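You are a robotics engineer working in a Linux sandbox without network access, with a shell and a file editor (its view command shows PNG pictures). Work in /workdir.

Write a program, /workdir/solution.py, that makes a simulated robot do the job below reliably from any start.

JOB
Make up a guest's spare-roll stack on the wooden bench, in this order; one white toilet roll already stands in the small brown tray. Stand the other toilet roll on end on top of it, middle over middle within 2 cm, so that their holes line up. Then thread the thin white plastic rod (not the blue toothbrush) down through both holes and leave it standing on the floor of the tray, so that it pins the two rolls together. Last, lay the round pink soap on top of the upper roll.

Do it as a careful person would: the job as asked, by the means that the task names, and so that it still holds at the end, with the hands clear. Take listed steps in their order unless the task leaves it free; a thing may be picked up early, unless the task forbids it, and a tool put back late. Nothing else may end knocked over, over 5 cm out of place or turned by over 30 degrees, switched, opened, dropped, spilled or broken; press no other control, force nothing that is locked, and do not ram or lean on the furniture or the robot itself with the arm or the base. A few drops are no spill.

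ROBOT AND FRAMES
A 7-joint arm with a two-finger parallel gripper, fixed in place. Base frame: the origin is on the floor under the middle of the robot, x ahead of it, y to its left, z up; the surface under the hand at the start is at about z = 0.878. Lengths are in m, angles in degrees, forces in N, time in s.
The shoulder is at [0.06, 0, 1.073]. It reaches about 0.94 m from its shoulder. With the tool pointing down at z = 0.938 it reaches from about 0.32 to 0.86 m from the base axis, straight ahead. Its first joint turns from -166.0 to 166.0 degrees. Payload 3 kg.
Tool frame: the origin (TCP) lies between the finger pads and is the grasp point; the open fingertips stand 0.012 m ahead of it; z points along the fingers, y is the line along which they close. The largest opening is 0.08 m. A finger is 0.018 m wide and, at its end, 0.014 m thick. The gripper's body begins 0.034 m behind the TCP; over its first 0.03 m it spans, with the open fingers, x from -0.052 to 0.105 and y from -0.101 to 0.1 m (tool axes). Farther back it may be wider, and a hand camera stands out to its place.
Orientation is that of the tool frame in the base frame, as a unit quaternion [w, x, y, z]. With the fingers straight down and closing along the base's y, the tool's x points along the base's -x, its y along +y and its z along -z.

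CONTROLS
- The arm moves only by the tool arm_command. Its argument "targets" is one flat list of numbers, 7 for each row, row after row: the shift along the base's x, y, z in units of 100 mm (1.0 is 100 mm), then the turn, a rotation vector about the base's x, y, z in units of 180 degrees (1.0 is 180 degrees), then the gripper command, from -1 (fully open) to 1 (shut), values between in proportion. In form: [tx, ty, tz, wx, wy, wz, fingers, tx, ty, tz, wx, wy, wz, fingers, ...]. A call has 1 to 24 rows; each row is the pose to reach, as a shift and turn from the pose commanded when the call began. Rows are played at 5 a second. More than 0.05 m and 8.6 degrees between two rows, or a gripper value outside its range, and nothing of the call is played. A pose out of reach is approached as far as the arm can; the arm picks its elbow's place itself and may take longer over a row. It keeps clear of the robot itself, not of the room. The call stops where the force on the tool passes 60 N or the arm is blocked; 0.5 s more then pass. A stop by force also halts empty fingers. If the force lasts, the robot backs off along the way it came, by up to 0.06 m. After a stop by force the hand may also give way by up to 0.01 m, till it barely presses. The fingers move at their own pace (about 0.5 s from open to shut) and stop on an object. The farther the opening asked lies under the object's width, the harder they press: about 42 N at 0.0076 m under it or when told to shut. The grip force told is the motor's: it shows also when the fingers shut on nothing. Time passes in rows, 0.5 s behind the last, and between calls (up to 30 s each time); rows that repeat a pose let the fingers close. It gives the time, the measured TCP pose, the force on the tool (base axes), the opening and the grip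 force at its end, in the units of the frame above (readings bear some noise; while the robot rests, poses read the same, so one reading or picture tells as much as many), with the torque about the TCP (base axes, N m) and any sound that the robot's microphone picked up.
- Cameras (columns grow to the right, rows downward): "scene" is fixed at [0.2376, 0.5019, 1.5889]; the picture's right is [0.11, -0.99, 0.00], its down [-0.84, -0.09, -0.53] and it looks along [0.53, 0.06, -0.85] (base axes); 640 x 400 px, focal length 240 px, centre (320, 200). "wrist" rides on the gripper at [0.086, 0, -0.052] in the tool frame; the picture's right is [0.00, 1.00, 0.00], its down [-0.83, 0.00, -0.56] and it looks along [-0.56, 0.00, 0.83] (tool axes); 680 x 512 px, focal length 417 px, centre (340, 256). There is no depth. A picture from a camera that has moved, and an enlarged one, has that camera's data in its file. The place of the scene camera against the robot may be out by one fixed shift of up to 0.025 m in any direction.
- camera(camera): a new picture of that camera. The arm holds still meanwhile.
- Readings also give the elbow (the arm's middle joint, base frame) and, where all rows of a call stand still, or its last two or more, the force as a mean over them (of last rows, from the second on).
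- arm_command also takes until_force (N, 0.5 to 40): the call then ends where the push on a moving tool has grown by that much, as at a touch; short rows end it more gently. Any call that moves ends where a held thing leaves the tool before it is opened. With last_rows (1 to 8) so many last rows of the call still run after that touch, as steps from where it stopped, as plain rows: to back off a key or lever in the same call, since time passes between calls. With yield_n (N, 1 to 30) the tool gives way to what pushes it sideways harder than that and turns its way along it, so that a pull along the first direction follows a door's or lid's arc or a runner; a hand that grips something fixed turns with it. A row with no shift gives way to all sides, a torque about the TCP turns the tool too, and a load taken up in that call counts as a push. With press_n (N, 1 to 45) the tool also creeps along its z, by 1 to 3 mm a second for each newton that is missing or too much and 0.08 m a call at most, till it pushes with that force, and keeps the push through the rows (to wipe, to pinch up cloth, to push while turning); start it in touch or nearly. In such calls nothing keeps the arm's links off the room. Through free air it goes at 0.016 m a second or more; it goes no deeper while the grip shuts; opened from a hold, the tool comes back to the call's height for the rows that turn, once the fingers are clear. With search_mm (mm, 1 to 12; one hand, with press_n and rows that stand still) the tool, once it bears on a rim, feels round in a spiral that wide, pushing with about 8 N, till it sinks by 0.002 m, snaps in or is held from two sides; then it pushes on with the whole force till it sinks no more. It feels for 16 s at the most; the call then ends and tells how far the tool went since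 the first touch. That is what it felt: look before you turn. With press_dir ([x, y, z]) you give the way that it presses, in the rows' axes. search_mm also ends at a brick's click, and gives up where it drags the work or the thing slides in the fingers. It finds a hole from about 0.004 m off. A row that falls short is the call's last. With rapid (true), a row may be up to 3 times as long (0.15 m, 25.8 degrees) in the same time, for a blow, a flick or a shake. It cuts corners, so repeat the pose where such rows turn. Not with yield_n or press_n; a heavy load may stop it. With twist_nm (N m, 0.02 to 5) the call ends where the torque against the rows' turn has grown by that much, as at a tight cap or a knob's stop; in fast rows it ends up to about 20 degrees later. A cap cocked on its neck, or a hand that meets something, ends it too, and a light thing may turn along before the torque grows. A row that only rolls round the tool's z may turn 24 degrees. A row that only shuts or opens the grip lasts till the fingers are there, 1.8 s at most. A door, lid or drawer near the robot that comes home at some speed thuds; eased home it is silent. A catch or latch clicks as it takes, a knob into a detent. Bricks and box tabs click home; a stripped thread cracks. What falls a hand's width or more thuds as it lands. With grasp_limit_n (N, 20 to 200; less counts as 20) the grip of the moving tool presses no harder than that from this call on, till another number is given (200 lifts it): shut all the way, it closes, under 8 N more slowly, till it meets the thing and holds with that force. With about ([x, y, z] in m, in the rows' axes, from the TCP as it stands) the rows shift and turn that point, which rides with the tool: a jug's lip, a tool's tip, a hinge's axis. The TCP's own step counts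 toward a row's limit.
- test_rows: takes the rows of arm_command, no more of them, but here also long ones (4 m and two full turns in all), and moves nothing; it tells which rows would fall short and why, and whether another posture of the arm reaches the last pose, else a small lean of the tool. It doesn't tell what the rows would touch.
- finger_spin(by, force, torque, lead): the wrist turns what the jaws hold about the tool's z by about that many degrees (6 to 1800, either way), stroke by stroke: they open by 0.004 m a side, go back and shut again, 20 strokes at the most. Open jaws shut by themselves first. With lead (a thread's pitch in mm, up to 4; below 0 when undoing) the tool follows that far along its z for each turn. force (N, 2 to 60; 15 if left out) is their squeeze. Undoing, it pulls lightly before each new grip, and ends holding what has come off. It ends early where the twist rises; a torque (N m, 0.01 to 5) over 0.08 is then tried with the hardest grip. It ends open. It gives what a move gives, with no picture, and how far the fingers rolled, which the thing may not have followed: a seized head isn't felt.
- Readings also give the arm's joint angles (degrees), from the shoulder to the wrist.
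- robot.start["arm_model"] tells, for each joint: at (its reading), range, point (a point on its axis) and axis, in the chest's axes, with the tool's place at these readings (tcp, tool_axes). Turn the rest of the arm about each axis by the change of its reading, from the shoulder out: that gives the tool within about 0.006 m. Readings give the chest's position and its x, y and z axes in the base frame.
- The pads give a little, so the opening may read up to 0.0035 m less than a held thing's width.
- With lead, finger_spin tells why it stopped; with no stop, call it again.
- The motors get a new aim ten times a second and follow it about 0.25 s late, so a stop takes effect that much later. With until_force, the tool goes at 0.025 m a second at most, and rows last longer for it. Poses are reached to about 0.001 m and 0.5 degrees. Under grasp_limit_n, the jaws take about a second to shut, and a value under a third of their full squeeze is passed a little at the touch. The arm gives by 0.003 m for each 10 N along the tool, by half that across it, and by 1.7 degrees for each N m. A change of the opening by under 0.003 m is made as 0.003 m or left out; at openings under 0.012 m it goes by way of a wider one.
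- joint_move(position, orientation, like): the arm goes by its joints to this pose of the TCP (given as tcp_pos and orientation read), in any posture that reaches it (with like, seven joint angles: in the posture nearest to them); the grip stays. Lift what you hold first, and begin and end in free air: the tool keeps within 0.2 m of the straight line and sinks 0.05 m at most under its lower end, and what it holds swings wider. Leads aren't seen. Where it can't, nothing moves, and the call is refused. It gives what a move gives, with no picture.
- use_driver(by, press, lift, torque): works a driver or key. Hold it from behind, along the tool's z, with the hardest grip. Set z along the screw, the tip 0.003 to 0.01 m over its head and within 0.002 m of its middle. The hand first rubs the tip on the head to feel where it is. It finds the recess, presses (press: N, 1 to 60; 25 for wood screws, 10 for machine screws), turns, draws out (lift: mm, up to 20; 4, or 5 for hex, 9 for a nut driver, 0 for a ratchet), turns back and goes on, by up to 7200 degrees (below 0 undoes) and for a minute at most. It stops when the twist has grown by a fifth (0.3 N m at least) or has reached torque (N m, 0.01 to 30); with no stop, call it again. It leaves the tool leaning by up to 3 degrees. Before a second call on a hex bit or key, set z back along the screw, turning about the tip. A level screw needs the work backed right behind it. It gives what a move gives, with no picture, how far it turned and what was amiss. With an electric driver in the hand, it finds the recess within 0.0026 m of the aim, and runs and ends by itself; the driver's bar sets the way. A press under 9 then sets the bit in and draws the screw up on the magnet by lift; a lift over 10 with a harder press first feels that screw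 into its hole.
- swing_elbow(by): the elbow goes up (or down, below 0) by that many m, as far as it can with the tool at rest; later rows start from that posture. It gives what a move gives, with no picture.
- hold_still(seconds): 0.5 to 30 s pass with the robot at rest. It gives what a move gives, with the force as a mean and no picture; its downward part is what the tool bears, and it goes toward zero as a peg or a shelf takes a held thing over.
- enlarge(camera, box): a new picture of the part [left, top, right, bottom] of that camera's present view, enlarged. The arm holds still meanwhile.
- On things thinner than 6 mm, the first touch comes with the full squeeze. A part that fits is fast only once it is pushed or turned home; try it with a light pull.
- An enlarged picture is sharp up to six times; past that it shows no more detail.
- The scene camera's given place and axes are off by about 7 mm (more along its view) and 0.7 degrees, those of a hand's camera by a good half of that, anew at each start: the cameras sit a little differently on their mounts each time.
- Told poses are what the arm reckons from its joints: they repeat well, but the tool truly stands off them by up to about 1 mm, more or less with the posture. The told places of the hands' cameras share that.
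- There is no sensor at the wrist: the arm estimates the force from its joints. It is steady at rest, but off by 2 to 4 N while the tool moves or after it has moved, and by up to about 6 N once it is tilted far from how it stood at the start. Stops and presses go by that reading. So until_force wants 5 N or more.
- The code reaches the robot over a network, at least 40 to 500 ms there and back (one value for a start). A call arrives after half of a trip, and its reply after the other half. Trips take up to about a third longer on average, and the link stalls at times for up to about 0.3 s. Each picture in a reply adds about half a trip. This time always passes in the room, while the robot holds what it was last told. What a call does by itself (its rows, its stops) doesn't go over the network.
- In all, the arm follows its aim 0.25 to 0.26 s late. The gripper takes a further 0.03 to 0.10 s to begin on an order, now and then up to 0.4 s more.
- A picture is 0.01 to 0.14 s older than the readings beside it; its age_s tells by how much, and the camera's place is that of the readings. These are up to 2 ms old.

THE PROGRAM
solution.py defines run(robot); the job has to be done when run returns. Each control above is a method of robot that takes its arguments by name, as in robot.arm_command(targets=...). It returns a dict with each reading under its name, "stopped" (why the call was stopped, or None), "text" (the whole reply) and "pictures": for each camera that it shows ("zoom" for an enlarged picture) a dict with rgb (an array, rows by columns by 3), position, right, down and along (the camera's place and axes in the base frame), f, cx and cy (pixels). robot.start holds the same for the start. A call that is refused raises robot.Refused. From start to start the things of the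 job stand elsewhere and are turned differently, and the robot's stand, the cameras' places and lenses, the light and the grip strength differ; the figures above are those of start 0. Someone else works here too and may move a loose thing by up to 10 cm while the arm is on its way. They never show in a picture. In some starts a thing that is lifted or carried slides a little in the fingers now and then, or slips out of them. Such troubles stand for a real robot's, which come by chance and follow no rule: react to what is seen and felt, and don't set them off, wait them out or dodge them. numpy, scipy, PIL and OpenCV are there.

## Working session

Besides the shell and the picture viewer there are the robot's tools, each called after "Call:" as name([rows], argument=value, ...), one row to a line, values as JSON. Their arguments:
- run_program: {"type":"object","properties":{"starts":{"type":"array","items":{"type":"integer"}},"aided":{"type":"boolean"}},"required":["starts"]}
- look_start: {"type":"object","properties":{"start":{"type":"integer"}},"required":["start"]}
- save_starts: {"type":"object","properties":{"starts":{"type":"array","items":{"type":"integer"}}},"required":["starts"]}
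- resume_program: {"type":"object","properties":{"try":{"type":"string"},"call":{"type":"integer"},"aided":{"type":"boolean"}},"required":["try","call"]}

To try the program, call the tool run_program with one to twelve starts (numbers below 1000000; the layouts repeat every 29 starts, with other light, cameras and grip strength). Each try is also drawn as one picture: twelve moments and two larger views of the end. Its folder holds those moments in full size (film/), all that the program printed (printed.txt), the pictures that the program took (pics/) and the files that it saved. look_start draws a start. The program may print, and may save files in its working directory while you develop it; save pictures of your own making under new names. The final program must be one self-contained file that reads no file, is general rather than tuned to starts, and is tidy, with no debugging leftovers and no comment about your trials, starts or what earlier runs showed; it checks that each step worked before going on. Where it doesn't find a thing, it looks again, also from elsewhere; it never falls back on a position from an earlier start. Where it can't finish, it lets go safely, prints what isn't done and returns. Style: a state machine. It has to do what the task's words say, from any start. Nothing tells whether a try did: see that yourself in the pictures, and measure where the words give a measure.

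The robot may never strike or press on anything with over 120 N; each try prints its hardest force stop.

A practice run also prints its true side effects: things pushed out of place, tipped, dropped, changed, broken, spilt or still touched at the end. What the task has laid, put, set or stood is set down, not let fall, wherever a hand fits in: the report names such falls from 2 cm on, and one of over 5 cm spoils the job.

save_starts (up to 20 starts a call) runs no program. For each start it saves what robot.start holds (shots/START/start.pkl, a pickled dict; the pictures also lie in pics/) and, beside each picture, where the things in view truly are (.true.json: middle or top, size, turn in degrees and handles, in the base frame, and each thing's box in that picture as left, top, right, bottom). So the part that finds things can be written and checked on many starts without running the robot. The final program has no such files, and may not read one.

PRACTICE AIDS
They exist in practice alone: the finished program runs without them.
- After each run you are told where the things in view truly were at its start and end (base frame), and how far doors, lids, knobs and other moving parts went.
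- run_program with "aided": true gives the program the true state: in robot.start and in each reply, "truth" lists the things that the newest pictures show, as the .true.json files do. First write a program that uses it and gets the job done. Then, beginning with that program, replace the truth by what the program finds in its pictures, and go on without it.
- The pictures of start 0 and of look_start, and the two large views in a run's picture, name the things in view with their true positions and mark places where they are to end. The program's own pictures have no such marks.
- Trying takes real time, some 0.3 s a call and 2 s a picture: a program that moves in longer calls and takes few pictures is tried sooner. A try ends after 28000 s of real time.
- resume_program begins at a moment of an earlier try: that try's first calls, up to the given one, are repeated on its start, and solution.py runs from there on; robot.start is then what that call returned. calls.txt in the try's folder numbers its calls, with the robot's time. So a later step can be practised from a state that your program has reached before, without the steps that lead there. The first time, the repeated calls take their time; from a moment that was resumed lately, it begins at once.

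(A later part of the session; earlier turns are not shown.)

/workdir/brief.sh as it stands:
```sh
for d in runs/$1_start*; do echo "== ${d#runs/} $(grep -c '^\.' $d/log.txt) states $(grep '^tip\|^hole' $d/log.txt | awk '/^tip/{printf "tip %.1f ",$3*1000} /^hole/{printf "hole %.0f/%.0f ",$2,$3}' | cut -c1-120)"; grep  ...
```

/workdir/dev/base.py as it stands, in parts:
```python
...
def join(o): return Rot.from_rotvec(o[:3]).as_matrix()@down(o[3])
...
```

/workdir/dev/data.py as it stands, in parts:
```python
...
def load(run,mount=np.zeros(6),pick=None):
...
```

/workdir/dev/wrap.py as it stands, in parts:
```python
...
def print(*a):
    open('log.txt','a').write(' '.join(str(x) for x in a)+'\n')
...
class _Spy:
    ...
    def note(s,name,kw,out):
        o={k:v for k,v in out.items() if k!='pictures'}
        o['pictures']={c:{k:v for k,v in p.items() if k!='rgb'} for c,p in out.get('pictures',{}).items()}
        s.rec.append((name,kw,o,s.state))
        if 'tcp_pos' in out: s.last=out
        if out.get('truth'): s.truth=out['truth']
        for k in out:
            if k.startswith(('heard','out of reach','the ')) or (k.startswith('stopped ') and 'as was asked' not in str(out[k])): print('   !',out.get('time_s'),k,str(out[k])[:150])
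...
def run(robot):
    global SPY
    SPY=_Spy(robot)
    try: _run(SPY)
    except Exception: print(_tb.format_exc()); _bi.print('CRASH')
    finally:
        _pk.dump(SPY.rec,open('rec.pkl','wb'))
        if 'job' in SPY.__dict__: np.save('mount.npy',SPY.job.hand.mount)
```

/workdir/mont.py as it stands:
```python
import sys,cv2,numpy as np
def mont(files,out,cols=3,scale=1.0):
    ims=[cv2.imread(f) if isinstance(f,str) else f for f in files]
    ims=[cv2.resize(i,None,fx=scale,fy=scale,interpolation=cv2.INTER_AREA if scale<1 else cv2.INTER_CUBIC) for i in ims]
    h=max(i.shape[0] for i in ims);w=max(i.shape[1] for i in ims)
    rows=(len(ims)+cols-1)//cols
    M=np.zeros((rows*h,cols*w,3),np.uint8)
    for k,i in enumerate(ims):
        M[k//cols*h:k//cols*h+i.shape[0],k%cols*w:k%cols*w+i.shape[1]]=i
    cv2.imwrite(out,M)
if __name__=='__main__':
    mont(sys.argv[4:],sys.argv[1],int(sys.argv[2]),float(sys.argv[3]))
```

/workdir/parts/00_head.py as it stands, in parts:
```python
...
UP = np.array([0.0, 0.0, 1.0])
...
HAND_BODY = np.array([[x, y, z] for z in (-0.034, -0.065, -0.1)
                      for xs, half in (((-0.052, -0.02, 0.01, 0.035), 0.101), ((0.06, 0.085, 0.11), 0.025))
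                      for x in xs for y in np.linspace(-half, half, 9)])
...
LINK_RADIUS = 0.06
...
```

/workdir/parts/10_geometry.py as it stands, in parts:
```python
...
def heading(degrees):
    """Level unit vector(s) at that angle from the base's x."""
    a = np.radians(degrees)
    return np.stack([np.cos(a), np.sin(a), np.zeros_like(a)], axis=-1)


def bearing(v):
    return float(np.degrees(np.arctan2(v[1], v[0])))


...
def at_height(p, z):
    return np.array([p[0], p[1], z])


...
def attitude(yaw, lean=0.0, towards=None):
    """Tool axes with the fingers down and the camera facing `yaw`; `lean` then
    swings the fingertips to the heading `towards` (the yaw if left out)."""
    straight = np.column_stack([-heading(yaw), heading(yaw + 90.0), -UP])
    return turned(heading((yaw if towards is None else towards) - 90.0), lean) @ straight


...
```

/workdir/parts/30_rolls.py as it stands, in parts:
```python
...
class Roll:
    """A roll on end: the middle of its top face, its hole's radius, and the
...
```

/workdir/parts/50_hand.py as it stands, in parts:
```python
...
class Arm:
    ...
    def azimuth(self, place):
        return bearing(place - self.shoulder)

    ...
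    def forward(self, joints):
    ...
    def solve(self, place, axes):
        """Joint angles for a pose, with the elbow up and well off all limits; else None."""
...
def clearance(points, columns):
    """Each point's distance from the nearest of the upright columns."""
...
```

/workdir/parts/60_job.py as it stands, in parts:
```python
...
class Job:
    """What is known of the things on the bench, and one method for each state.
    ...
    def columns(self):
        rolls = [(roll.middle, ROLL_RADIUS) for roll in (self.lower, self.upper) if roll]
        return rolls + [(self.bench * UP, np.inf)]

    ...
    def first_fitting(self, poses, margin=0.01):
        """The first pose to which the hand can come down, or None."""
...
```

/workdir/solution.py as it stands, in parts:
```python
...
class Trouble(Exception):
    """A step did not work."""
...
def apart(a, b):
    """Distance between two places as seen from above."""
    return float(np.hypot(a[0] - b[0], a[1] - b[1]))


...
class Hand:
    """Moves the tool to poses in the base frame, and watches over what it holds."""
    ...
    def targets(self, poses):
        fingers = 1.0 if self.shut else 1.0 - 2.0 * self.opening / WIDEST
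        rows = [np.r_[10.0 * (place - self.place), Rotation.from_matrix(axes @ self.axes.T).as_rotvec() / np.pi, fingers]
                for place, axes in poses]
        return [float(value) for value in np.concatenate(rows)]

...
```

Call:
run_program(starts=[12,19,21,22,23,24,26,27,29,30,31,32], aided=true)

```text
start 12: the program ran to its end; ended at 191 s after 96 calls; force stops 0; side effects: none; picture: runs/012_start12/film.png
truly, at the start (base frame, m): toilet roll middle [0.112, 0.716, 0.923], turned -71.0 degrees; toilet roll middle [0.37, 0.555, 0.927], turned -135.0 degrees; stirring rod middle [0.544, 0.382, 0.879], turned -135.0 degrees; tag tray top [0.37, 0.555, 0.878], turned -135.0 degrees; guest soap middle [0.665, 0.304, 0.883], turned 165.0 degrees; tag tray middle [0.37, 0.555, 0.885], turned -135.0 degrees
truly, at the end (base frame, m): toilet roll middle [0.371, 0.555, 1.025], turned -99.0 degrees; toilet roll middle [0.37, 0.555, 0.927], turned -135.0 degrees; guest soap middle [0.371, 0.555, 1.083], turned 165.0 degrees; tag tray middle [0.37, 0.555, 0.885], turned -135.0 degrees
truly, parts that move: kitchen scale tare button slides from 0 (shut) to 2 (open) mm: -0 at the start, -0 to -0 on the way, -0 at the end

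start 19: the program ran to its end; ended at 206 s after 100 calls; force stops 0; side effects: none; picture: runs/012_start19/film.png
truly, at the start (base frame, m): toilet roll middle [0.257, 0.615, 0.925], turned -150.0 degrees; toilet roll middle [0.415, 0.556, 0.929], turned -141.0 degrees; stirring rod middle [0.57, 0.366, 0.881], turned -141.0 degrees; tag tray top [0.415, 0.556, 0.879], turned -141.0 degrees; guest soap middle [0.639, 0.399, 0.883], turned 120.0 degrees; tag tray middle [0.415, 0.556, 0.887], turned -141.0 degrees
truly, at the end (base frame, m): toilet roll middle [0.411, 0.559, 1.027], turned -162.0 degrees; toilet roll middle [0.415, 0.556, 0.929], turned -141.0 degrees; guest soap middle [0.409, 0.558, 1.083], turned 120.0 degrees; tag tray middle [0.415, 0.556, 0.887], turned -141.0 degrees
truly, parts that move: kitchen scale tare button slides from 0 (shut) to 2 (open) mm: -0 at the start, -0 to -0 on the way, -0 at the end

start 21: the program ran to its end; ended at 192 s after 96 calls; force stops 0; side effects: none; picture: runs/012_start21/film.png
truly, at the start (base frame, m): toilet roll middle [0.235, 0.745, 0.928], turned 41.0 degrees; toilet roll middle [0.349, 0.593, 0.932], turned -136.0 degrees; stirring rod middle [0.518, 0.416, 0.884], turned -136.0 degrees; tag tray top [0.349, 0.593, 0.883], turned -136.0 degrees; guest soap middle [0.4, 0.417, 0.886], turned 10.0 degrees
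truly, at the end (base frame, m): toilet roll middle [0.347, 0.596, 1.03], turned 27.0 degrees; toilet roll middle [0.349, 0.593, 0.932], turned -136.0 degrees; guest soap middle [0.345, 0.595, 1.086], turned 10.0 degrees; tag tray middle [0.349, 0.593, 0.89], turned -136.0 degrees
truly, parts that move: kitchen scale tare button slides from 0 (shut) to 2 (open) mm: -0 at the start, -0 to -0 on the way, -0 at the end; top mending drawer slides from 0 (shut) to 578 (open) mm: 0 at the start, 0 to 0 on the way, 0 at the end; right detergent cupboard door turns from 0 (shut) to 95 (open) degrees: 0 at the start, 0 to 0 on the way, 0 at the end

start 22: the program ran to its end; ended at 204 s after 94 calls; force stops 0; side effects: none; picture: runs/012_start22/film.png
truly, at the start (base frame, m): toilet roll middle [0.184, 0.671, 0.926], turned -140.0 degrees; toilet roll middle [0.349, 0.601, 0.93], turned -137.0 degrees; stirring rod middle [0.517, 0.423, 0.882], turned -137.0 degrees; tag tray top [0.349, 0.601, 0.881], turned -137.0 degrees; guest soap middle [0.54, 0.565, 0.885], turned 33.0 degrees
truly, at the end (base frame, m): toilet roll middle [0.346, 0.603, 1.028], turned -156.0 degrees; toilet roll middle [0.349, 0.602, 0.93], turned -137.0 degrees; guest soap middle [0.346, 0.603, 1.085], turned 33.0 degrees; tag tray middle [0.349, 0.601, 0.888], turned -137.0 degrees
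truly, parts that move: kitchen scale tare button slides from 0 (shut) to 2 (open) mm: -0 at the start, -0 to -0 on the way, -0 at the end; clothes peg jaw turns from 0 (shut) to 17 (open) degrees: -0 at the start, -0 to -0 on the way, -0 at the end; clothes peg jaw turns from 0 (shut) to 17 (open) degrees: -0 at the start, -0 to -0 on the way, -0 at the end

start 23: the program ran to its end; ended at 189 s after 97 calls; force stops 0; side effects: none; picture: runs/012_start23/film.png
truly, at the start (base frame, m): toilet roll middle [0.156, 0.706, 0.923], turned 138.0 degrees; toilet roll middle [0.363, 0.557, 0.927], turned -139.0 degrees; stirring rod middle [0.524, 0.372, 0.879], turned -139.0 degrees; guest soap middle [0.681, 0.321, 0.883], turned 133.0 degrees; tag tray middle [0.363, 0.557, 0.885], turned -139.0 degrees
truly, at the end (base frame, m): toilet roll middle [0.362, 0.558, 1.025], turned 115.0 degrees; toilet roll middle [0.363, 0.557, 0.927], turned -139.0 degrees; guest soap middle [0.36, 0.557, 1.083], turned 132.0 degrees; tag tray middle [0.363, 0.557, 0.885], turned -139.0 degrees
truly, parts that move: kitchen scale tare button slides from 0 (shut) to 2 (open) mm: -0 at the start, -0 to -0 on the way, -0 at the end; top mending drawer slides from 0 (shut) to 578 (open) mm: 0 at the start, 0 to 0 on the way, 0 at the end

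start 24: the program ran to its end; ended at 187 s after 97 calls; force stops 0; side effects: none; picture: runs/012_start24/film.png
truly, at the start (base frame, m): toilet roll middle [0.252, 0.751, 0.932], turned -172.0 degrees; toilet roll middle [0.428, 0.527, 0.936], turned -141.0 degrees; stirring rod middle [0.581, 0.335, 0.888], turned -141.0 degrees; tag tray top [0.428, 0.527, 0.887], turned -141.0 degrees; guest soap middle [0.677, 0.362, 0.89], turned 43.0 degrees
truly, at the end (base frame, m): toilet roll middle [0.429, 0.528, 1.034], turned 168.0 degrees; toilet roll middle [0.428, 0.527, 0.936], turned -141.0 degrees; guest soap middle [0.429, 0.527, 1.09], turned 43.0 degrees; tag tray middle [0.428, 0.527, 0.894], turned -141.0 degrees
truly, parts that move: kitchen scale tare button slides from 0 (shut) to 2 (open) mm: -0 at the start, -0 to -0 on the way, -0 at the end; bathroom cleaner spray trigger turns from 0 (shut) to 20 (open) degrees: -0 at the start, -0 to -0 on the way, -0 at the end

start 26: the program ran to its end; ended at 199 s after 94 calls; force stops 0; side effects: none; picture: runs/012_start26/film.png
truly, at the start (base frame, m): toilet roll middle [0.198, 0.657, 0.928], turned 48.0 degrees; toilet roll middle [0.28, 0.535, 0.931], turned -130.0 degrees; stirring rod middle [0.467, 0.377, 0.883], turned -130.0 degrees; tag tray top [0.28, 0.535, 0.882], turned -130.0 degrees; guest soap middle [0.445, 0.494, 0.887], turned -88.0 degrees
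truly, at the end (base frame, m): toilet roll middle [0.281, 0.537, 1.029], turned 36.0 degrees; toilet roll middle [0.28, 0.535, 0.931], turned -130.0 degrees; guest soap middle [0.282, 0.535, 1.087], turned -89.0 degrees; tag tray middle [0.28, 0.535, 0.889], turned -130.0 degrees
truly, parts that move: kitchen scale tare button slides from 0 (shut) to 2 (open) mm: -0 at the start, -0 to -0 on the way, -0 at the end

start 27: the program ran to its end; ended at 181 s after 107 calls; force stops 0; side effects: none; picture: runs/012_start27/film.png
truly, at the start (base frame, m): toilet roll middle [0.157, 0.79, 0.928], turned 82.0 degrees; toilet roll middle [0.365, 0.58, 0.931], turned -138.0 degrees; stirring rod middle [0.528, 0.397, 0.883], turned -138.0 degrees; tag tray top [0.365, 0.58, 0.882], turned -138.0 degrees; guest soap middle [0.554, 0.516, 0.886], turned -4.0 degrees
truly, at the end (base frame, m): toilet roll middle [0.361, 0.58, 1.029], turned 64.0 degrees; toilet roll middle [0.364, 0.58, 0.931], turned -138.0 degrees; guest soap middle [0.36, 0.578, 1.086], turned -4.0 degrees; tag tray middle [0.365, 0.58, 0.889], turned -138.0 degrees
truly, parts that move: kitchen scale tare button slides from 0 (shut) to 2 (open) mm: -0 at the start, -0 to -0 on the way, -0 at the end; clothes peg jaw turns from 0 (shut) to 17 (open) degrees: -0 at the start, -0 to -0 on the way, -0 at the end

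start 29: the program ran to its end; ended at 208 s after 94 calls; force stops 0; side effects: none; picture: runs/012_start29/film.png
truly, at the start (base frame, m): toilet roll middle [0.235, 0.654, 0.927], turned -70.0 degrees; toilet roll middle [0.337, 0.495, 0.93], turned -138.0 degrees; stirring rod middle [0.501, 0.313, 0.882], turned -138.0 degrees; tag tray top [0.337, 0.495, 0.881], turned -138.0 degrees; guest soap middle [0.49, 0.172, 0.886], turned -63.0 degrees
truly, at the end (base frame, m): toilet roll middle [0.337, 0.497, 1.028], turned -85.0 degrees; toilet roll middle [0.337, 0.495, 0.93], turned -138.0 degrees; guest soap middle [0.335, 0.497, 1.086], turned -63.0 degrees; tag tray middle [0.337, 0.495, 0.888], turned -138.0 degrees
truly, parts that move: kitchen scale tare button slides from 0 (shut) to 2 (open) mm: -0 at the start, -0 to -0 on the way, -0 at the end; top mending drawer slides from 0 (shut) to 578 (open) mm: 0 at the start, 0 to 0 on the way, 0 at the end

start 30: the program ran to its end; ended at 167 s after 95 calls; force stops 0; side effects: none; picture: runs/012_start30/film.png
truly, at the start (base frame, m): toilet roll middle [0.189, 0.738, 0.931], turned -160.0 degrees; toilet roll middle [0.33, 0.553, 0.935], turned -141.0 degrees; stirring rod middle [0.485, 0.363, 0.887], turned -141.0 degrees; tag tray top [0.33, 0.553, 0.885], turned -141.0 degrees; guest soap middle [0.61, 0.295, 0.89], turned 42.0 degrees
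truly, at the end (base frame, m): toilet roll middle [0.328, 0.554, 1.033], turned -179.0 degrees; toilet roll middle [0.33, 0.553, 0.935], turned -141.0 degrees; guest soap middle [0.326, 0.553, 1.09], turned 43.0 degrees; tag tray middle [0.33, 0.553, 0.893], turned -141.0 degrees
truly, parts that move: kitchen scale tare button slides from 0 (shut) to 2 (open) mm: -0 at the start, -0 to -0 on the way, -0 at the end

start 31: the program ran to its end; ended at 175 s after 103 calls; force stops 0; side effects: none; picture: runs/012_start31/film.png
truly, at the start (base frame, m): toilet roll middle [0.162, 0.681, 0.922], turned -35.0 degrees; toilet roll middle [0.319, 0.518, 0.926], turned -135.0 degrees; stirring rod middle [0.491, 0.343, 0.878], turned -135.0 degrees; tag tray top [0.319, 0.518, 0.877], turned -135.0 degrees; guest soap middle [0.344, 0.371, 0.881], turned -175.0 degrees
truly, at the end (base frame, m): toilet roll middle [0.315, 0.522, 1.024], turned -52.0 degrees; toilet roll middle [0.319, 0.519, 0.926], turned -135.0 degrees; guest soap middle [0.315, 0.522, 1.081], turned -176.0 degrees; tag tray middle [0.319, 0.518, 0.884], turned -135.0 degrees
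truly, parts that move: kitchen scale tare button slides from 0 (shut) to 2 (open) mm: -0 at the start, -0 to -0 on the way, -0 at the end; top mending drawer slides from 0 (shut) to 578 (open) mm: 0 at the start, 0 to 0 on the way, 0 at the end

start 32: the program ran to its end; ended at 207 s after 106 calls; force stops 0; side effects: none; picture: runs/012_start32/film.png
truly, at the start (base frame, m): toilet roll middle [0.184, 0.8, 0.932], turned 33.0 degrees; toilet roll middle [0.311, 0.566, 0.936], turned -137.0 degrees; stirring rod middle [0.477, 0.385, 0.888], turned -137.0 degrees; tag tray top [0.311, 0.566, 0.887], turned -137.0 degrees; guest soap middle [0.397, 0.338, 0.891], turned 63.0 degrees; tag tray middle [0.311, 0.566, 0.894], turned -137.0 degrees
truly, at the end (base frame, m): toilet roll middle [0.315, 0.56, 1.034], turned 8.0 degrees; toilet roll middle [0.311, 0.566, 0.936], turned -138.0 degrees; guest soap middle [0.316, 0.559, 1.091], turned 60.0 degrees; tag tray middle [0.311, 0.566, 0.894], turned -137.0 degrees
truly, parts that move: kitchen scale tare button slides from 0 (shut) to 2 (open) mm: -0 at the start, -0 to -0 on the way, -0 at the end; bathroom cleaner spray trigger turns from 0 (shut) to 20 (open) degrees: -0 at the start, -0 to -0 on the way, -0 at the end; right detergent cupboard door turns from 0 (shut) to 95 (open) degrees: 0 at the start, 0 to 0 on the way, 0 at the end
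```

```bash
cd /workdir && sh brief.sh 012 150 8; python3 dev/moved.py 012; cat > dev/t1.py <<'E'
exec(open('/workdir/dev/data.py').read())
from collections import defaultdict
S=defaultdict(set)
for f in glob.glob('shots/*/pics/*.true.json'):
    t=json.load(open(f)); t=t if isinstance(t,list) else t['things']
    for x in t:
        if x['name'][-4:] in('roll',' rod','soap') and 'size' in x: S[x['name']].add(tuple(x['size']))
for k in S: print(k,np.min(list(S[k]),0),np.max(list(S[k]),0))
for r in sorted(glob.glob('runs/012_*')):
    rec=pickle.load(open(r+'/rec.pkl','rb'))
    o=[o for n,kw,o,st in rec if st=='check_rod' and o.get('truth')][-1]
    rod=[t for t in o['truth'] if t['name'].endswith('rod')]; lo=min([t for t in o['truth'] if t['name'].endswith('roll')],key=lambda t:t['centre'][2])
    th=[o for n,kw,o,st in rec if st=='thread_rod']; k=[i for i,o in enumerate(th) if 'tcp_pos' not in o][-1]
    r0=[t for t in th[k]['truth'] if t['name'].endswith('rod')][0]; zmin=min(o['tcp_pos'][2] for o in th[k+1:])
    print(r,[(t['centre'],t['tilt']) for t in rod],lo['centre'], rod and 'fall %.3f'%(r0['centre'][2]-th[k-1]['tcp_pos'][2]+zmin-rod[0]['centre'][2]))
E
python3 dev/t1.py
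```

```text
== 012_start12 20 states hole 14/22 tip 0.7 hole 13/79 
== 012_start19 22 states hole 14/21 tip -2.2 hole 13/72 
take_roll: the roll is not seen in its place
== 012_start21 20 states hole 13/19 tip -0.4 hole 13/61 
== 012_start22 20 states hole 13/21 tip -1.7 hole 16/110 
== 012_start23 20 states hole 14/21 tip 2.0 hole 12/82 
== 012_start24 20 states hole 18/27 tip 1.5 hole 18/84 
== 012_start26 20 states hole 19/28 tip 0.5 hole 18/81 
== 012_start27 22 states hole 21/30 tip -1.4 hole 19/83 
take_roll: the views of the roll disagree
== 012_start29 20 states hole 14/22 tip -2.0 hole 16/66 
== 012_start30 20 states hole 13/19 tip -1.7 hole 14/102 
== 012_start31 22 states hole 12/20 tip -1.9 hole 14/91 
take_soap: the soap has moved
== 012_start32 22 states hole 14/27 tip -12.9 tip 1.9 hole 16/108 
take_rod: the rod has moved
012_start19 roll take_roll d=0.047 dir=42 r=0.65>0.69 dyaw=1 tcpdist 0.213>0.100
012_start19 roll take_roll d=0.033 dir=41 r=0.69>0.72 dyaw=1 tcpdist 0.103>0.103
012_start27 roll take_roll d=0.047 dir=-73 r=0.80>0.75 dyaw=2 tcpdist 0.215>0.102
012_start27 roll take_roll d=0.005 dir=-68 r=0.75>0.75 dyaw=0 tcpdist 0.107>0.107
012_start27 roll take_roll d=0.026 dir=-72 r=0.75>0.72 dyaw=0 tcpdist 0.108>0.108
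012_start31 soap take_soap d=0.037 dir=34 r=0.47>0.50 dyaw=-1 tcpdist 0.256>0.044
012_start31 soap take_soap d=0.019 dir=32 r=0.50>0.52 dyaw=0 tcpdist 0.058>0.058
012_start31 soap take_soap d=0.019 dir=34 r=0.52>0.54 dyaw=0 tcpdist 0.071>0.072
012_start32 rod take_rod d=0.043 dir=13 r=0.57>0.61 dyaw=-7 tcpdist 0.259>0.042
012_start32 rod take_rod d=0.021 dir=10 r=0.61>0.62 dyaw=-2 tcpdist 0.060>0.060
012_start32 rod take_rod d=0.022 dir=10 r=0.62>0.64 dyaw=3 tcpdist 0.076>0.076
toilet roll [0.108 0.105 0.098] [0.108 0.105 0.098]
stirring rod [0.018 0.01  0.17 ] [0.018 0.01  0.17 ]
guest soap [0.048 0.048 0.015] [0.056 0.056 0.017]
runs/012_start12 [([0.374, 0.549, 0.963], 0)] [0.37, 0.555, 0.927] fall 0.040
runs/012_start19 [([0.41, 0.562, 0.965], 0)] [0.415, 0.556, 0.929] fall 0.042
runs/012_start21 [([0.347, 0.599, 0.968], 0)] [0.349, 0.593, 0.932] fall 0.045
runs/012_start22 [([0.342, 0.599, 0.966], 6)] [0.349, 0.602, 0.93] fall 0.040
runs/012_start23 [([0.36, 0.557, 0.963], 1)] [0.363, 0.557, 0.927] fall 0.041
runs/012_start24 [([0.429, 0.529, 0.972], 0)] [0.428, 0.527, 0.936] fall 0.039
runs/012_start26 [([0.28, 0.537, 0.968], 0)] [0.28, 0.535, 0.931] fall 0.039
runs/012_start27 [([0.362, 0.582, 0.968], 1)] [0.364, 0.58, 0.931] fall 0.046
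runs/012_start29 [([0.343, 0.502, 0.967], 4)] [0.337, 0.495, 0.93] fall 0.040
runs/012_start30 [([0.322, 0.551, 0.971], 5)] [0.33, 0.553, 0.935] fall 0.041
runs/012_start31 [([0.309, 0.521, 0.962], 5)] [0.319, 0.519, 0.926] fall 0.039
runs/012_start32 [([0.307, 0.557, 0.972], 5)] [0.311, 0.566, 0.936] fall 0.039
```

```bash
cd /workdir && cat > dev/slips.py <<'E'
exec(open('/workdir/dev/data.py').read())
N=0
for r in sorted(sum([glob.glob('runs/%s_*'%a) for a in sys.argv[1:]],[])):
    try: rec=pickle.load(open(r+'/rec.pkl','rb'))
    except Exception: continue
    N+=1
    for i,x in enumerate(rec):
        o=x[2]
        if 'left the tool' in (o.get('stopped') or ''):
            st=x[3] if len(x)>3 else ''; st=st if isinstance(st,str) else '/'.join(st)
            name='roll' if 'roll' in st else 'soap' if 'soap' in st else ' rod'
            T=[[t for t in y[2].get('truth') or [] if t['name'].endswith(name) and 'centre' in t] for y in rec[i+1:i+14]]
            T=[t for t in T if t]
            print(r[5:],st[-30:],o['tcp_pos'],'->',[(t['centre'],t['tilt']) for t in T[min(1,len(T)-1)]] if T else None)
print(N)
E
python3 dev/slips.py '0??'
```

```text
010_start1 rest_rod [0.4855, 0.3609, 1.0052] -> [([0.485, 0.362, 0.887], 90)]
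010_start8 rest_rod [0.5458, 0.3209, 0.9281] -> [([0.547, 0.322, 0.884], 90)]
011_start15 rest_rod [0.5755, 0.526, 0.9304] -> [([0.581, 0.517, 0.897], 83)]
011_start15 rest_rod [0.5798, 0.5189, 0.9299] -> [([0.572, 0.524, 0.896], 84)]
011_start15 lay_soap [0.3454, 0.5387, 1.1435] -> [([0.426, 0.491, 0.89], 0)]
011_start15 lay_soap [0.4266, 0.4922, 1.1441] -> [([0.424, 0.491, 0.89], 0)]
011_start25 stack_roll [0.1891, 0.7012, 1.0895] -> [([0.158, 0.709, 0.926], 0), ([0.314, 0.5, 0.93], 0)]
42
```

```bash
cd /workdir && cat > dev/t1.py <<'E'
exec(open('/workdir/dev/data.py').read())
import types
job=Job(types.SimpleNamespace(start=pickle.load(open(f'shots/2/start.pkl','rb')))); arm=job.arm
lo=np.array([0.319,0.518,0.975]); job.lower=Roll(lo,.021,None); job.bench=0.8735; job.upper=Roll(lo+0.098*UP,.021,None)
for d in (0.085,0.1,0.112):
  for rel in (-150,-100,-50,90):
    c=at_height(lo+d*heading(arm.azimuth(lo)+rel),job.bench+0.012); out=[]
    for lean in (10,17,21,25):
        axes=attitude(bearing(lo-c),lean); P=c+HAND_BODY@axes.T
        a=clearance(P,job.columns()[:2]).min(); b=(P[:,2]-job.bench).min(); j=arm.solve(c,axes); e=None
        if j is not None:
            _, _, points, hinges = arm.forward(j); wrist, forearm, aside = points[5], hinges[4], hinges[5]
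            balls = [c - back * axes[:, 2] for back in (0.13, 0.18, 0.23)]+[wrist - back * forearm + out * aside for back, out in ((0, 0), (0, 0.04), (0, 0.08), (0.07, 0.07), (0.14, 0.05), (0.22, 0))]
            C=clearance(np.array(balls),job.columns())-LINK_RADIUS; e=(int(C.min()*1000),int(C.argmin()))
        out.append((lean,int(a*1000),int(b*1000),e,bool(job.first_fitting([(c,axes)])),bool(job.first_fitting([(c,axes)],0.002))))
    print(d,rel,*out)
E
python3 dev/t1.py
```

```text
0.085 -150 (10, 0, 26, (-5, 0), False, False) (17, 0, 12, None, False, False) (21, 0, 4, None, False, False) (25, 0, -3, None, False, False)
0.085 -100 (10, 0, 26, (-21, 5), False, False) (17, 0, 12, (-15, 5), False, False) (21, 0, 4, (-10, 5), False, False) (25, 0, -3, (-5, 5), False, False)
0.085 -50 (10, 0, 26, (-27, 4), False, False) (17, 0, 12, (-21, 4), False, False) (21, 0, 4, (-16, 4), False, False) (25, 0, -3, (-7, 5), False, False)
0.085 90 (10, 0, 26, None, False, False) (17, 0, 12, None, False, False) (21, 0, 4, None, False, False) (25, 0, -3, None, False, False)
0.1 -150 (10, 1, 26, (9, 0), False, False) (17, 7, 12, None, False, False) (21, 10, 4, None, False, False) (25, 14, -3, None, False, False)
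0.1 -100 (10, 1, 26, (-19, 5), False, False) (17, 7, 12, (-11, 5), False, False) (21, 10, 4, (-5, 5), False, False) (25, 14, -3, (1, 5), False, False)
0.1 -50 (10, 1, 26, (-27, 4), False, False) (17, 7, 12, (-17, 4), False, False) (21, 10, 4, (-10, 5), False, False) (25, 14, -3, (-1, 5), False, False)
0.1 90 (10, 1, 26, None, False, False) (17, 7, 12, None, False, False) (21, 10, 4, None, False, False) (25, 14, -3, None, False, False)
0.112 -150 (10, 13, 26, (21, 0), True, True) (17, 19, 12, None, False, False) (21, 22, 4, None, False, False) (25, 26, -3, None, False, False)
0.112 -100 (10, 13, 26, (-16, 5), False, False) (17, 19, 12, (-7, 5), False, False) (21, 22, 4, (0, 5), False, False) (25, 26, -3, (8, 5), False, False)
0.112 -50 (10, 13, 26, (-26, 4), False, False) (17, 19, 12, (-14, 5), False, False) (21, 22, 4, (-5, 5), False, False) (25, 26, -3, (5, 5), False, False)
0.112 90 (10, 13, 26, None, False, False) (17, 19, 12, None, False, False) (21, 22, 4, None, False, False) (25, 26, -3, None, False, False)
```

```bash
cd /workdir && cat > dev/slip.py <<'E'


# ---- practice: lose things on the way
_rng=np.random.default_rng()
_plan={'lift_roll':_rng.integers(6,20),'rest_rod':-_rng.integers(1,14),'lay_soap':-_rng.integers(1,16)}
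if _rng.random()<0.5: del _plan['rest_rod']; _plan['thread_rod']=_rng.integers(4,26)
_follow=Hand.follow
def _slippery(h,poses,**kw):
    st={'stack_roll':'lift_roll'}.get(SPY.state,SPY.state)
    if h.held_width and st in _plan and not kw:
        k=None
        if _plan[st]>=0:
            if _plan[st]<len(poses): k=_plan[st]
            else: _plan[st]-=len(poses)
        else:
            J=SPY.job; left=[apart(p,J.upper.middle)+max(J.ceiling-p[2],0) for p,_ in poses]
            k=next((i for i,l in enumerate(left) if l<-_plan[st]*0.025),None)
        if k is not None:
            del _plan[st]; P=(poses+poses[-1:]*3)[:k+4]
            if len(P)>24: _follow(h,P[:-20]); P=P[-20:]
            T=np.array(h.targets(P)).reshape(-1,7); T[-3:,6]=1-2*min(0.08,h.held_width+0.008)/0.08
            h.note(h.robot.arm_command(targets=T.ravel().tolist())); h.held_width=None
            raise Trouble('SCEN lost at %s, %.2f from the stack'%(h.place,apart(h.place,SPY.job.lower.middle)))
    return _follow(h,poses,**kw)
Hand.follow=_slippery
MOST_VISITS=4
E
python3 - <<'E'
def sub(f,a,b):
    s=open(f).read(); assert s.count(a)==1,(f,a,s.count(a)); open(f,'w').write(s.replace(a,b))
sub('/workdir/dev/wrap.py','''        _pk.dump(SPY.rec''','''        try:
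            o=SPY.camera(camera='scene'); print('end',[(t['name'][-4:],t['centre'],t['tilt']) for t in o.get('truth',[]) if 'centre' in t and t['name'][-4:] in ('roll',' rod','soap')]) if 'Not done' in open('log.txt').read() else 0
        except Exception: pass
        _pk.dump(SPY.rec''')
E
cat parts/*.py dev/slip.py dev/wrap.py > solution.py; python3 -c "import solution"
```

```text
(no output)
```

Call:
run_program(starts=[0,1,2,3,4,5,6,7,9,10,11,14], aided=true)

```text
start 0: the program ran to its end; ended at 170 s after 115 calls; force stops 0; side effects: spare roll tipped; spare roll was dropped, not set down; toilet roll was let fall 9 cm into its place; picture: runs/013_start0/film.png
truly, at the start (base frame, m): toilet roll middle [0.235, 0.654, 0.927], turned -70.0 degrees; toilet roll middle [0.337, 0.495, 0.93], turned -138.0 degrees; stirring rod middle [0.501, 0.313, 0.882], turned -138.0 degrees; tag tray top [0.337, 0.495, 0.881], turned -138.0 degrees; guest soap middle [0.49, 0.172, 0.886], turned -63.0 degrees
truly, at the end (base frame, m): toilet roll middle [0.218, 0.554, 0.931], turned -113.0 degrees; toilet roll middle [0.337, 0.494, 0.93], turned -138.0 degrees; stirring rod middle [0.501, 0.313, 0.882], turned -138.0 degrees; tag tray middle [0.338, 0.494, 0.888], turned -137.0 degrees; flannel middle [0.519, 0.731, 0.88], its own corners [[0.296, 0.742, 0.88], [0.5, 0.519, 0.88], [0.729, 0.719, 0.88], [0.525, 0.942, 0.88]], 100% lying open; kitchen scale tare button middle [0.285, 0.805, 0.897], slid to -0.0 (shut 0.0, open 0.002)
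truly, parts that move: kitchen scale tare button slides from 0 (shut) to 2 (open) mm: -0 at the start, -0 to -0 on the way, -0 at the end

start 1: the program ran to its end; ended at 248 s after 130 calls; force stops 0; side effects: stir rod was dropped, not set down; picture: runs/013_start1/film.png
truly, at the start (base frame, m): toilet roll middle [0.189, 0.738, 0.931], turned -160.0 degrees; toilet roll middle [0.33, 0.553, 0.935], turned -141.0 degrees; stirring rod middle [0.485, 0.363, 0.887], turned -141.0 degrees; guest soap middle [0.61, 0.295, 0.89], turned 42.0 degrees
truly, at the end (base frame, m): toilet roll middle [0.325, 0.554, 1.033], turned -177.0 degrees; toilet roll middle [0.33, 0.553, 0.935], turned -141.0 degrees; stirring rod middle [0.485, 0.363, 0.887], turned 55.0 degrees; tag tray top [0.33, 0.553, 0.885], turned -141.0 degrees; guest soap middle [0.61, 0.295, 0.89], turned 42.0 degrees; tag tray middle [0.33, 0.553, 0.893], turned -141.0 degrees; kitchen scale tare button middle [0.293, 0.865, 0.901], slid to -0.0 (shut 0.0, open 0.002)
truly, parts that move: kitchen scale tare button slides from 0 (shut) to 2 (open) mm: -0 at the start, -0 to -0 on the way, -0 at the end; top mending drawer slides from 0 (shut) to 578 (open) mm: 0 at the start, 0 to 0 on the way, 0 at the end

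start 2: the program ran to its end; ended at 295 s after 172 calls; force stops 0; side effects: guest soap was dropped, not set down; spare roll was dropped, not set down; picture: runs/013_start2/film.png
truly, at the start (base frame, m): toilet roll middle [0.162, 0.68, 0.922], turned -35.0 degrees; toilet roll middle [0.319, 0.518, 0.926], turned -135.0 degrees; stirring rod middle [0.491, 0.343, 0.878], turned -135.0 degrees; tag tray top [0.319, 0.518, 0.877], turned -135.0 degrees; guest soap middle [0.344, 0.371, 0.881], turned -175.0 degrees; tag tray middle [0.319, 0.518, 0.884], turned -135.0 degrees
truly, at the end (base frame, m): toilet roll middle [0.319, 0.518, 1.024], turned -63.0 degrees; toilet roll middle [0.319, 0.518, 0.926], turned -136.0 degrees; stirring rod middle [0.312, 0.514, 0.962], turned 114.0 degrees; guest soap middle [0.897, 0.074, 0.881], turned -6.0 degrees; handkerchief middle [0.941, 0.284, 0.887], its own corners [[0.726, 0.29, 0.887], [0.92, 0.085, 0.888], [1.135, 0.275, 0.887], [0.942, 0.48, 0.887]], 100% lying open; pressing board middle [0.923, 0.299, 0.88], turned -45.0 degrees
truly, parts that move: kitchen scale tare button slides from 0 (shut) to 2 (open) mm: -0 at the start, -0 to -0 on the way, -0 at the end; right detergent cupboard door turns from 0 (shut) to 95 (open) degrees: 0 at the start, 0 to 0 on the way, 0 at the end; top mending drawer slides from 0 (shut) to 578 (open) mm: 0 at the start, 0 to 0 on the way, 0 at the end; detergent drawer slides from 0 (shut) to 170 (open) mm: 0 at the start, 0 to 0 on the way, 0 at the end; iron heat dial turns from 0 (shut) to 270 (open) degrees: 0 at the start, 0 to 0 on the way, 0 at the end

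start 3: the program ran to its end; ended at 306 s after 155 calls; force stops 0; side effects: stir rod was dropped, not set down; guest soap was dropped, not set down; spare roll was dropped, not set down; picture: runs/013_start3/film.png
truly, at the start (base frame, m): toilet roll middle [0.184, 0.8, 0.932], turned 33.0 degrees; toilet roll middle [0.311, 0.566, 0.936], turned -137.0 degrees; stirring rod middle [0.477, 0.385, 0.888], turned -137.0 degrees; tag tray top [0.311, 0.566, 0.887], turned -137.0 degrees; guest soap middle [0.397, 0.338, 0.891], turned 63.0 degrees
truly, at the end (base frame, m): toilet roll middle [0.316, 0.566, 1.034], turned 0.0 degrees; toilet roll middle [0.313, 0.565, 0.936], turned -138.0 degrees; guest soap middle [0.316, 0.567, 1.091], turned -35.0 degrees; tag tray middle [0.312, 0.565, 0.894], turned -138.0 degrees
truly, parts that move: kitchen scale tare button slides from 0 (shut) to 2 (open) mm: -0 at the start, -0 to -0 on the way, -0 at the end; right detergent cupboard door turns from 0 (shut) to 95 (open) degrees: 0 at the start, 0 to 0 on the way, 0 at the end

start 4: the program ran to its end; ended at 405 s after 238 calls; force stops 0; side effects: guest soap was dropped, not set down; spare roll was dropped, not set down; stir rod was dropped, not set down; guest soap was let fall 24 cm into its place; picture: runs/013_start4/film.png
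truly, at the start (base frame, m): toilet roll middle [0.274, 0.729, 0.937], turned -52.0 degrees; toilet roll middle [0.398, 0.525, 0.941], turned -140.0 degrees; stirring rod middle [0.557, 0.338, 0.893], turned -140.0 degrees; tag tray top [0.398, 0.525, 0.892], turned -140.0 degrees; guest soap middle [0.551, 0.241, 0.896], turned 141.0 degrees
truly, at the end (base frame, m): toilet roll middle [0.394, 0.527, 1.039], turned -76.0 degrees; toilet roll middle [0.397, 0.527, 0.941], turned -140.0 degrees; stirring rod middle [0.386, 0.525, 0.977], turned 98.0 degrees; tag tray top [0.398, 0.526, 0.892], turned -140.0 degrees; guest soap middle [0.449, 0.439, 0.896], turned 128.0 degrees; tag tray middle [0.398, 0.526, 0.899], turned -140.0 degrees; kitchen scale tare button middle [0.357, 0.837, 0.907], slid to -0.0 (shut 0.0, open 0.002)
truly, parts that move: kitchen scale tare button slides from 0 (shut) to 2 (open) mm: -0 at the start, -0 to -0 on the way, -0 at the end; top mending drawer slides from 0 (shut) to 578 (open) mm: 0 at the start, 0 to 0 on the way, 0 at the end; bathroom cleaner spray trigger turns from 0 (shut) to 20 (open) degrees: -0 at the start, -0 to -0 on the way, -0 at the end; right detergent cupboard door turns from 0 (shut) to 95 (open) degrees: 0 at the start, 0 to 0 on the way, 0 at the end

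start 5: the program ran to its end; ended at 374 s after 216 calls; force stops 0; side effects: guest soap was dropped, not set down; guest soap was let fall 25 cm into its place; picture: runs/013_start5/film.png
truly, at the start (base frame, m): toilet roll middle [0.317, 0.673, 0.932], turned 30.0 degrees; toilet roll middle [0.416, 0.525, 0.936], turned -141.0 degrees; stirring rod middle [0.569, 0.333, 0.888], turned -141.0 degrees; guest soap middle [0.647, 0.435, 0.89], turned 131.0 degrees
truly, at the end (base frame, m): toilet roll middle [0.414, 0.527, 1.034], turned 11.0 degrees; toilet roll middle [0.415, 0.527, 0.936], turned -141.0 degrees; stirring rod middle [0.417, 0.531, 0.972], turned 124.0 degrees; guest soap middle [0.505, 0.483, 0.89], turned 138.0 degrees; tag tray middle [0.415, 0.527, 0.894], turned -141.0 degrees; kitchen scale tare button middle [0.383, 0.837, 0.902], slid to -0.0 (shut 0.0, open 0.002)
truly, parts that move: kitchen scale tare button slides from 0 (shut) to 2 (open) mm: -0 at the start, -0 to -0 on the way, -0 at the end; top mending drawer slides from 0 (shut) to 578 (open) mm: 0 at the start, 0 to 0 on the way, 0 at the end; right detergent cupboard door turns from 0 (shut) to 95 (open) degrees: 0 at the start, 0 to 0 on the way, 0 at the end; clothes peg jaw turns from 0 (shut) to 17 (open) degrees: -0 at the start, -0 to -0 on the way, -0 at the end; bathroom cleaner spray trigger turns from 0 (shut) to 20 (open) degrees: -0 at the start, -0 to -0 on the way, -0 at the end

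start 6: the program ran to its end; ended at 165 s after 117 calls; force stops 0; side effects: spare roll tipped; picture: runs/013_start6/film.png
truly, at the start (base frame, m): toilet roll middle [0.142, 0.714, 0.929], turned -79.0 degrees; toilet roll middle [0.321, 0.573, 0.933], turned -132.0 degrees; stirring rod middle [0.504, 0.41, 0.885], turned -132.0 degrees; tag tray top [0.321, 0.573, 0.884], turned -132.0 degrees; guest soap middle [0.566, 0.478, 0.887], turned -10.0 degrees
truly, at the end (base frame, m): toilet roll middle [0.224, 0.743, 0.932], turned 83.0 degrees; toilet roll middle [0.324, 0.571, 0.933], turned -131.0 degrees; stirring rod middle [0.504, 0.41, 0.885], turned -132.0 degrees; guest soap middle [0.566, 0.478, 0.887], turned -10.0 degrees; tag tray middle [0.326, 0.57, 0.891], turned -130.0 degrees; flannel middle [0.475, 0.828, 0.883], its own corners [[0.252, 0.814, 0.883], [0.481, 0.615, 0.883], [0.686, 0.84, 0.883], [0.458, 1.039, 0.883]], 100% lying open; kitchen scale tare button middle [0.235, 0.875, 0.899], slid to -0.0 (shut 0.0, open 0.002)
truly, parts that move: kitchen scale tare button slides from 0 (shut) to 2 (open) mm: -0 at the start, -0 to -0 on the way, -0 at the end

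start 7: the program ran to its end; ended at 274 s after 157 calls; force stops 0; side effects: guest soap was dropped, not set down; spare roll was dropped, not set down; picture: runs/013_start7/film.png
truly, at the start (base frame, m): toilet roll middle [0.092, 0.77, 0.928], turned 136.0 degrees; toilet roll middle [0.288, 0.546, 0.932], turned -137.0 degrees; stirring rod middle [0.454, 0.366, 0.884], turned -137.0 degrees; tag tray top [0.288, 0.546, 0.883], turned -137.0 degrees; guest soap middle [0.491, 0.237, 0.886], turned 146.0 degrees; tag tray middle [0.288, 0.546, 0.89], turned -137.0 degrees
truly, at the end (base frame, m): toilet roll middle [0.289, 0.547, 1.03], turned 109.0 degrees; toilet roll middle [0.288, 0.546, 0.932], turned -137.0 degrees; guest soap middle [0.289, 0.546, 1.086], turned 146.0 degrees; tag tray middle [0.288, 0.546, 0.89], turned -137.0 degrees
truly, parts that move: kitchen scale tare button slides from 0 (shut) to 2 (open) mm: -0 at the start, -0 to -0 on the way, -0 at the end; top peg drawer slides from 0 (shut) to 578 (open) mm: 0 at the start, 0 to 0 on the way, 0 at the end; top mending drawer slides from 0 (shut) to 578 (open) mm: 0 at the start, 0 to 0 on the way, 0 at the end

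start 9: the program ran to its end; ended at 344 s after 169 calls; force stops 0; side effects: stir rod was dropped, not set down; picture: runs/013_start9/film.png
truly, at the start (base frame, m): toilet roll middle [0.219, 0.728, 0.938], turned 41.0 degrees; toilet roll middle [0.356, 0.529, 0.942], turned -136.0 degrees; stirring rod middle [0.526, 0.353, 0.894], turned -136.0 degrees; tag tray top [0.356, 0.529, 0.893], turned -136.0 degrees; guest soap middle [0.519, 0.484, 0.897], turned -123.0 degrees; tag tray middle [0.356, 0.529, 0.9], turned -136.0 degrees
truly, at the end (base frame, m): toilet roll middle [0.35, 0.528, 1.04], turned 9.0 degrees; toilet roll middle [0.348, 0.525, 0.942], turned -135.0 degrees; stirring rod middle [0.596, 0.543, 0.897], turned -104.0 degrees; tag tray top [0.349, 0.525, 0.893], turned -135.0 degrees; guest soap middle [0.519, 0.484, 0.897], turned -123.0 degrees; tag tray middle [0.349, 0.525, 0.9], turned -135.0 degrees; flannel middle [0.529, 0.772, 0.892], its own corners [[0.306, 0.775, 0.892], [0.518, 0.559, 0.891], [0.74, 0.768, 0.892], [0.527, 0.983, 0.892]], 100% lying open
truly, parts that move: kitchen scale tare button slides from 0 (shut) to 2 (open) mm: -0 at the start, -0 to -0 on the way, -0 at the end; clothes peg jaw turns from 0 (shut) to 17 (open) degrees: -0 at the start, -0 to -0 on the way, -0 at the end; clothes peg jaw turns from 0 (shut) to 17 (open) degrees: -0 at the start, -0 to -0 on the way, -0 at the end; clothes peg jaw turns from 0 (shut) to 17 (open) degrees: -0 at the start, -0 to -0 on the way, -0 at the end; clothes peg jaw turns from 0 (shut) to 17 (open) degrees: -0 at the start, -0 to -0 on the way, -0 at the end

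start 10: the program ran to its end; ended at 387 s after 170 calls; force stops 0; side effects: stir rod was dropped, not set down; spare roll was dropped, not set down; picture: runs/013_start10/film.png
truly, at the start (base frame, m): toilet roll middle [0.121, 0.634, 0.939], turned 109.0 degrees; toilet roll middle [0.27, 0.576, 0.943], turned -129.0 degrees; stirring rod middle [0.46, 0.421, 0.895], turned -129.0 degrees; tag tray top [0.27, 0.576, 0.894], turned -129.0 degrees; guest soap middle [0.505, 0.493, 0.898], turned 101.0 degrees
truly, at the end (base frame, m): toilet roll middle [0.267, 0.578, 1.041], turned 84.0 degrees; toilet roll middle [0.27, 0.576, 0.943], turned -129.0 degrees; guest soap middle [0.264, 0.577, 1.098], turned 97.0 degrees; tag tray middle [0.27, 0.576, 0.901], turned -129.0 degrees
truly, parts that move: kitchen scale tare button slides from 0 (shut) to 2 (open) mm: -0 at the start, -0 to -0 on the way, -0 at the end; top mending drawer slides from 0 (shut) to 578 (open) mm: 0 at the start, 0 to 0 on the way, 0 at the end; clothes peg jaw turns from 0 (shut) to 17 (open) degrees: -0 at the start, -0 to -0 on the way, -0 at the end

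start 11: the program ran to its end; ended at 291 s after 169 calls; force stops 0; side effects: guest soap was dropped, not set down; stir rod was dropped, not set down; spare roll was dropped, not set down; picture: runs/013_start11/film.png
truly, at the start (base frame, m): toilet roll middle [0.094, 0.796, 0.926], turned -144.0 degrees; toilet roll middle [0.321, 0.626, 0.93], turned -135.0 degrees; stirring rod middle [0.494, 0.453, 0.882], turned -135.0 degrees; tag tray top [0.321, 0.626, 0.881], turned -135.0 degrees; guest soap middle [0.506, 0.608, 0.885], turned -108.0 degrees
truly, at the end (base frame, m): toilet roll middle [0.321, 0.625, 1.028], turned -174.0 degrees; toilet roll middle [0.32, 0.626, 0.93], turned -135.0 degrees; guest soap middle [0.321, 0.624, 1.085], turned -109.0 degrees; tag tray middle [0.321, 0.626, 0.888], turned -135.0 degrees
truly, parts that move: kitchen scale tare button slides from 0 (shut) to 2 (open) mm: -0 at the start, -0 to -0 on the way, -0 at the end; clothes peg jaw turns from 0 (shut) to 17 (open) degrees: -0 at the start, -0 to -0 on the way, -0 at the end; clothes peg jaw turns from 0 (shut) to 17 (open) degrees: -0 at the start, -0 to -0 on the way, -0 at the end; clothes peg jaw turns from 0 (shut) to 17 (open) degrees: -0 at the start, -0 to -0 on the way, -0 at the end; clothes peg jaw turns from 0 (shut) to 17 (open) degrees: -0 at the start, -0 to -0 on the way, -0 at the end

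start 14: the program ran to its end; ended at 313 s after 192 calls; force stops 0; side effects: none; picture: runs/013_start14/film.png
truly, at the start (base frame, m): toilet roll middle [0.077, 0.774, 0.921], turned -51.0 degrees; toilet roll middle [0.278, 0.575, 0.925], turned -132.0 degrees; stirring rod middle [0.461, 0.412, 0.877], turned -132.0 degrees; guest soap middle [0.376, 0.393, 0.88], turned 178.0 degrees; tag tray middle [0.278, 0.575, 0.883], turned -132.0 degrees
truly, at the end (base frame, m): toilet roll middle [0.28, 0.574, 1.023], turned -97.0 degrees; toilet roll middle [0.28, 0.573, 0.925], turned -131.0 degrees; stirring rod middle [0.329, 0.587, 1.077], turned -113.0 degrees; guest soap middle [0.376, 0.393, 0.88], turned 178.0 degrees
truly, parts that move: kitchen scale tare button slides from 0 (shut) to 2 (open) mm: -0 at the start, -0 to -0 on the way, -0 at the end; top peg drawer slides from 0 (shut) to 578 (open) mm: 0 at the start, 0 to 0 on the way, 0 at the end; top mending drawer slides from 0 (shut) to 578 (open) mm: 0 at the start, 0 to 0 on the way, 0 at the end; right detergent cupboard door turns from 0 (shut) to 95 (open) degrees: 0 at the start, 0 to 0 on the way, 0 at the end; dryer filter flap turns from 0 (shut) to 88 (open) degrees: -0 at the start, -0 to -0 on the way, -0 at the end; detergent drawer slides from 0 (shut) to 170 (open) mm: 0 at the start, 0 to 0 on the way, 0 at the end; clothes peg jaw turns from 0 (shut) to 17 (open) degrees: -0 at the start, -0 to -0 on the way, -0 at the end
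```

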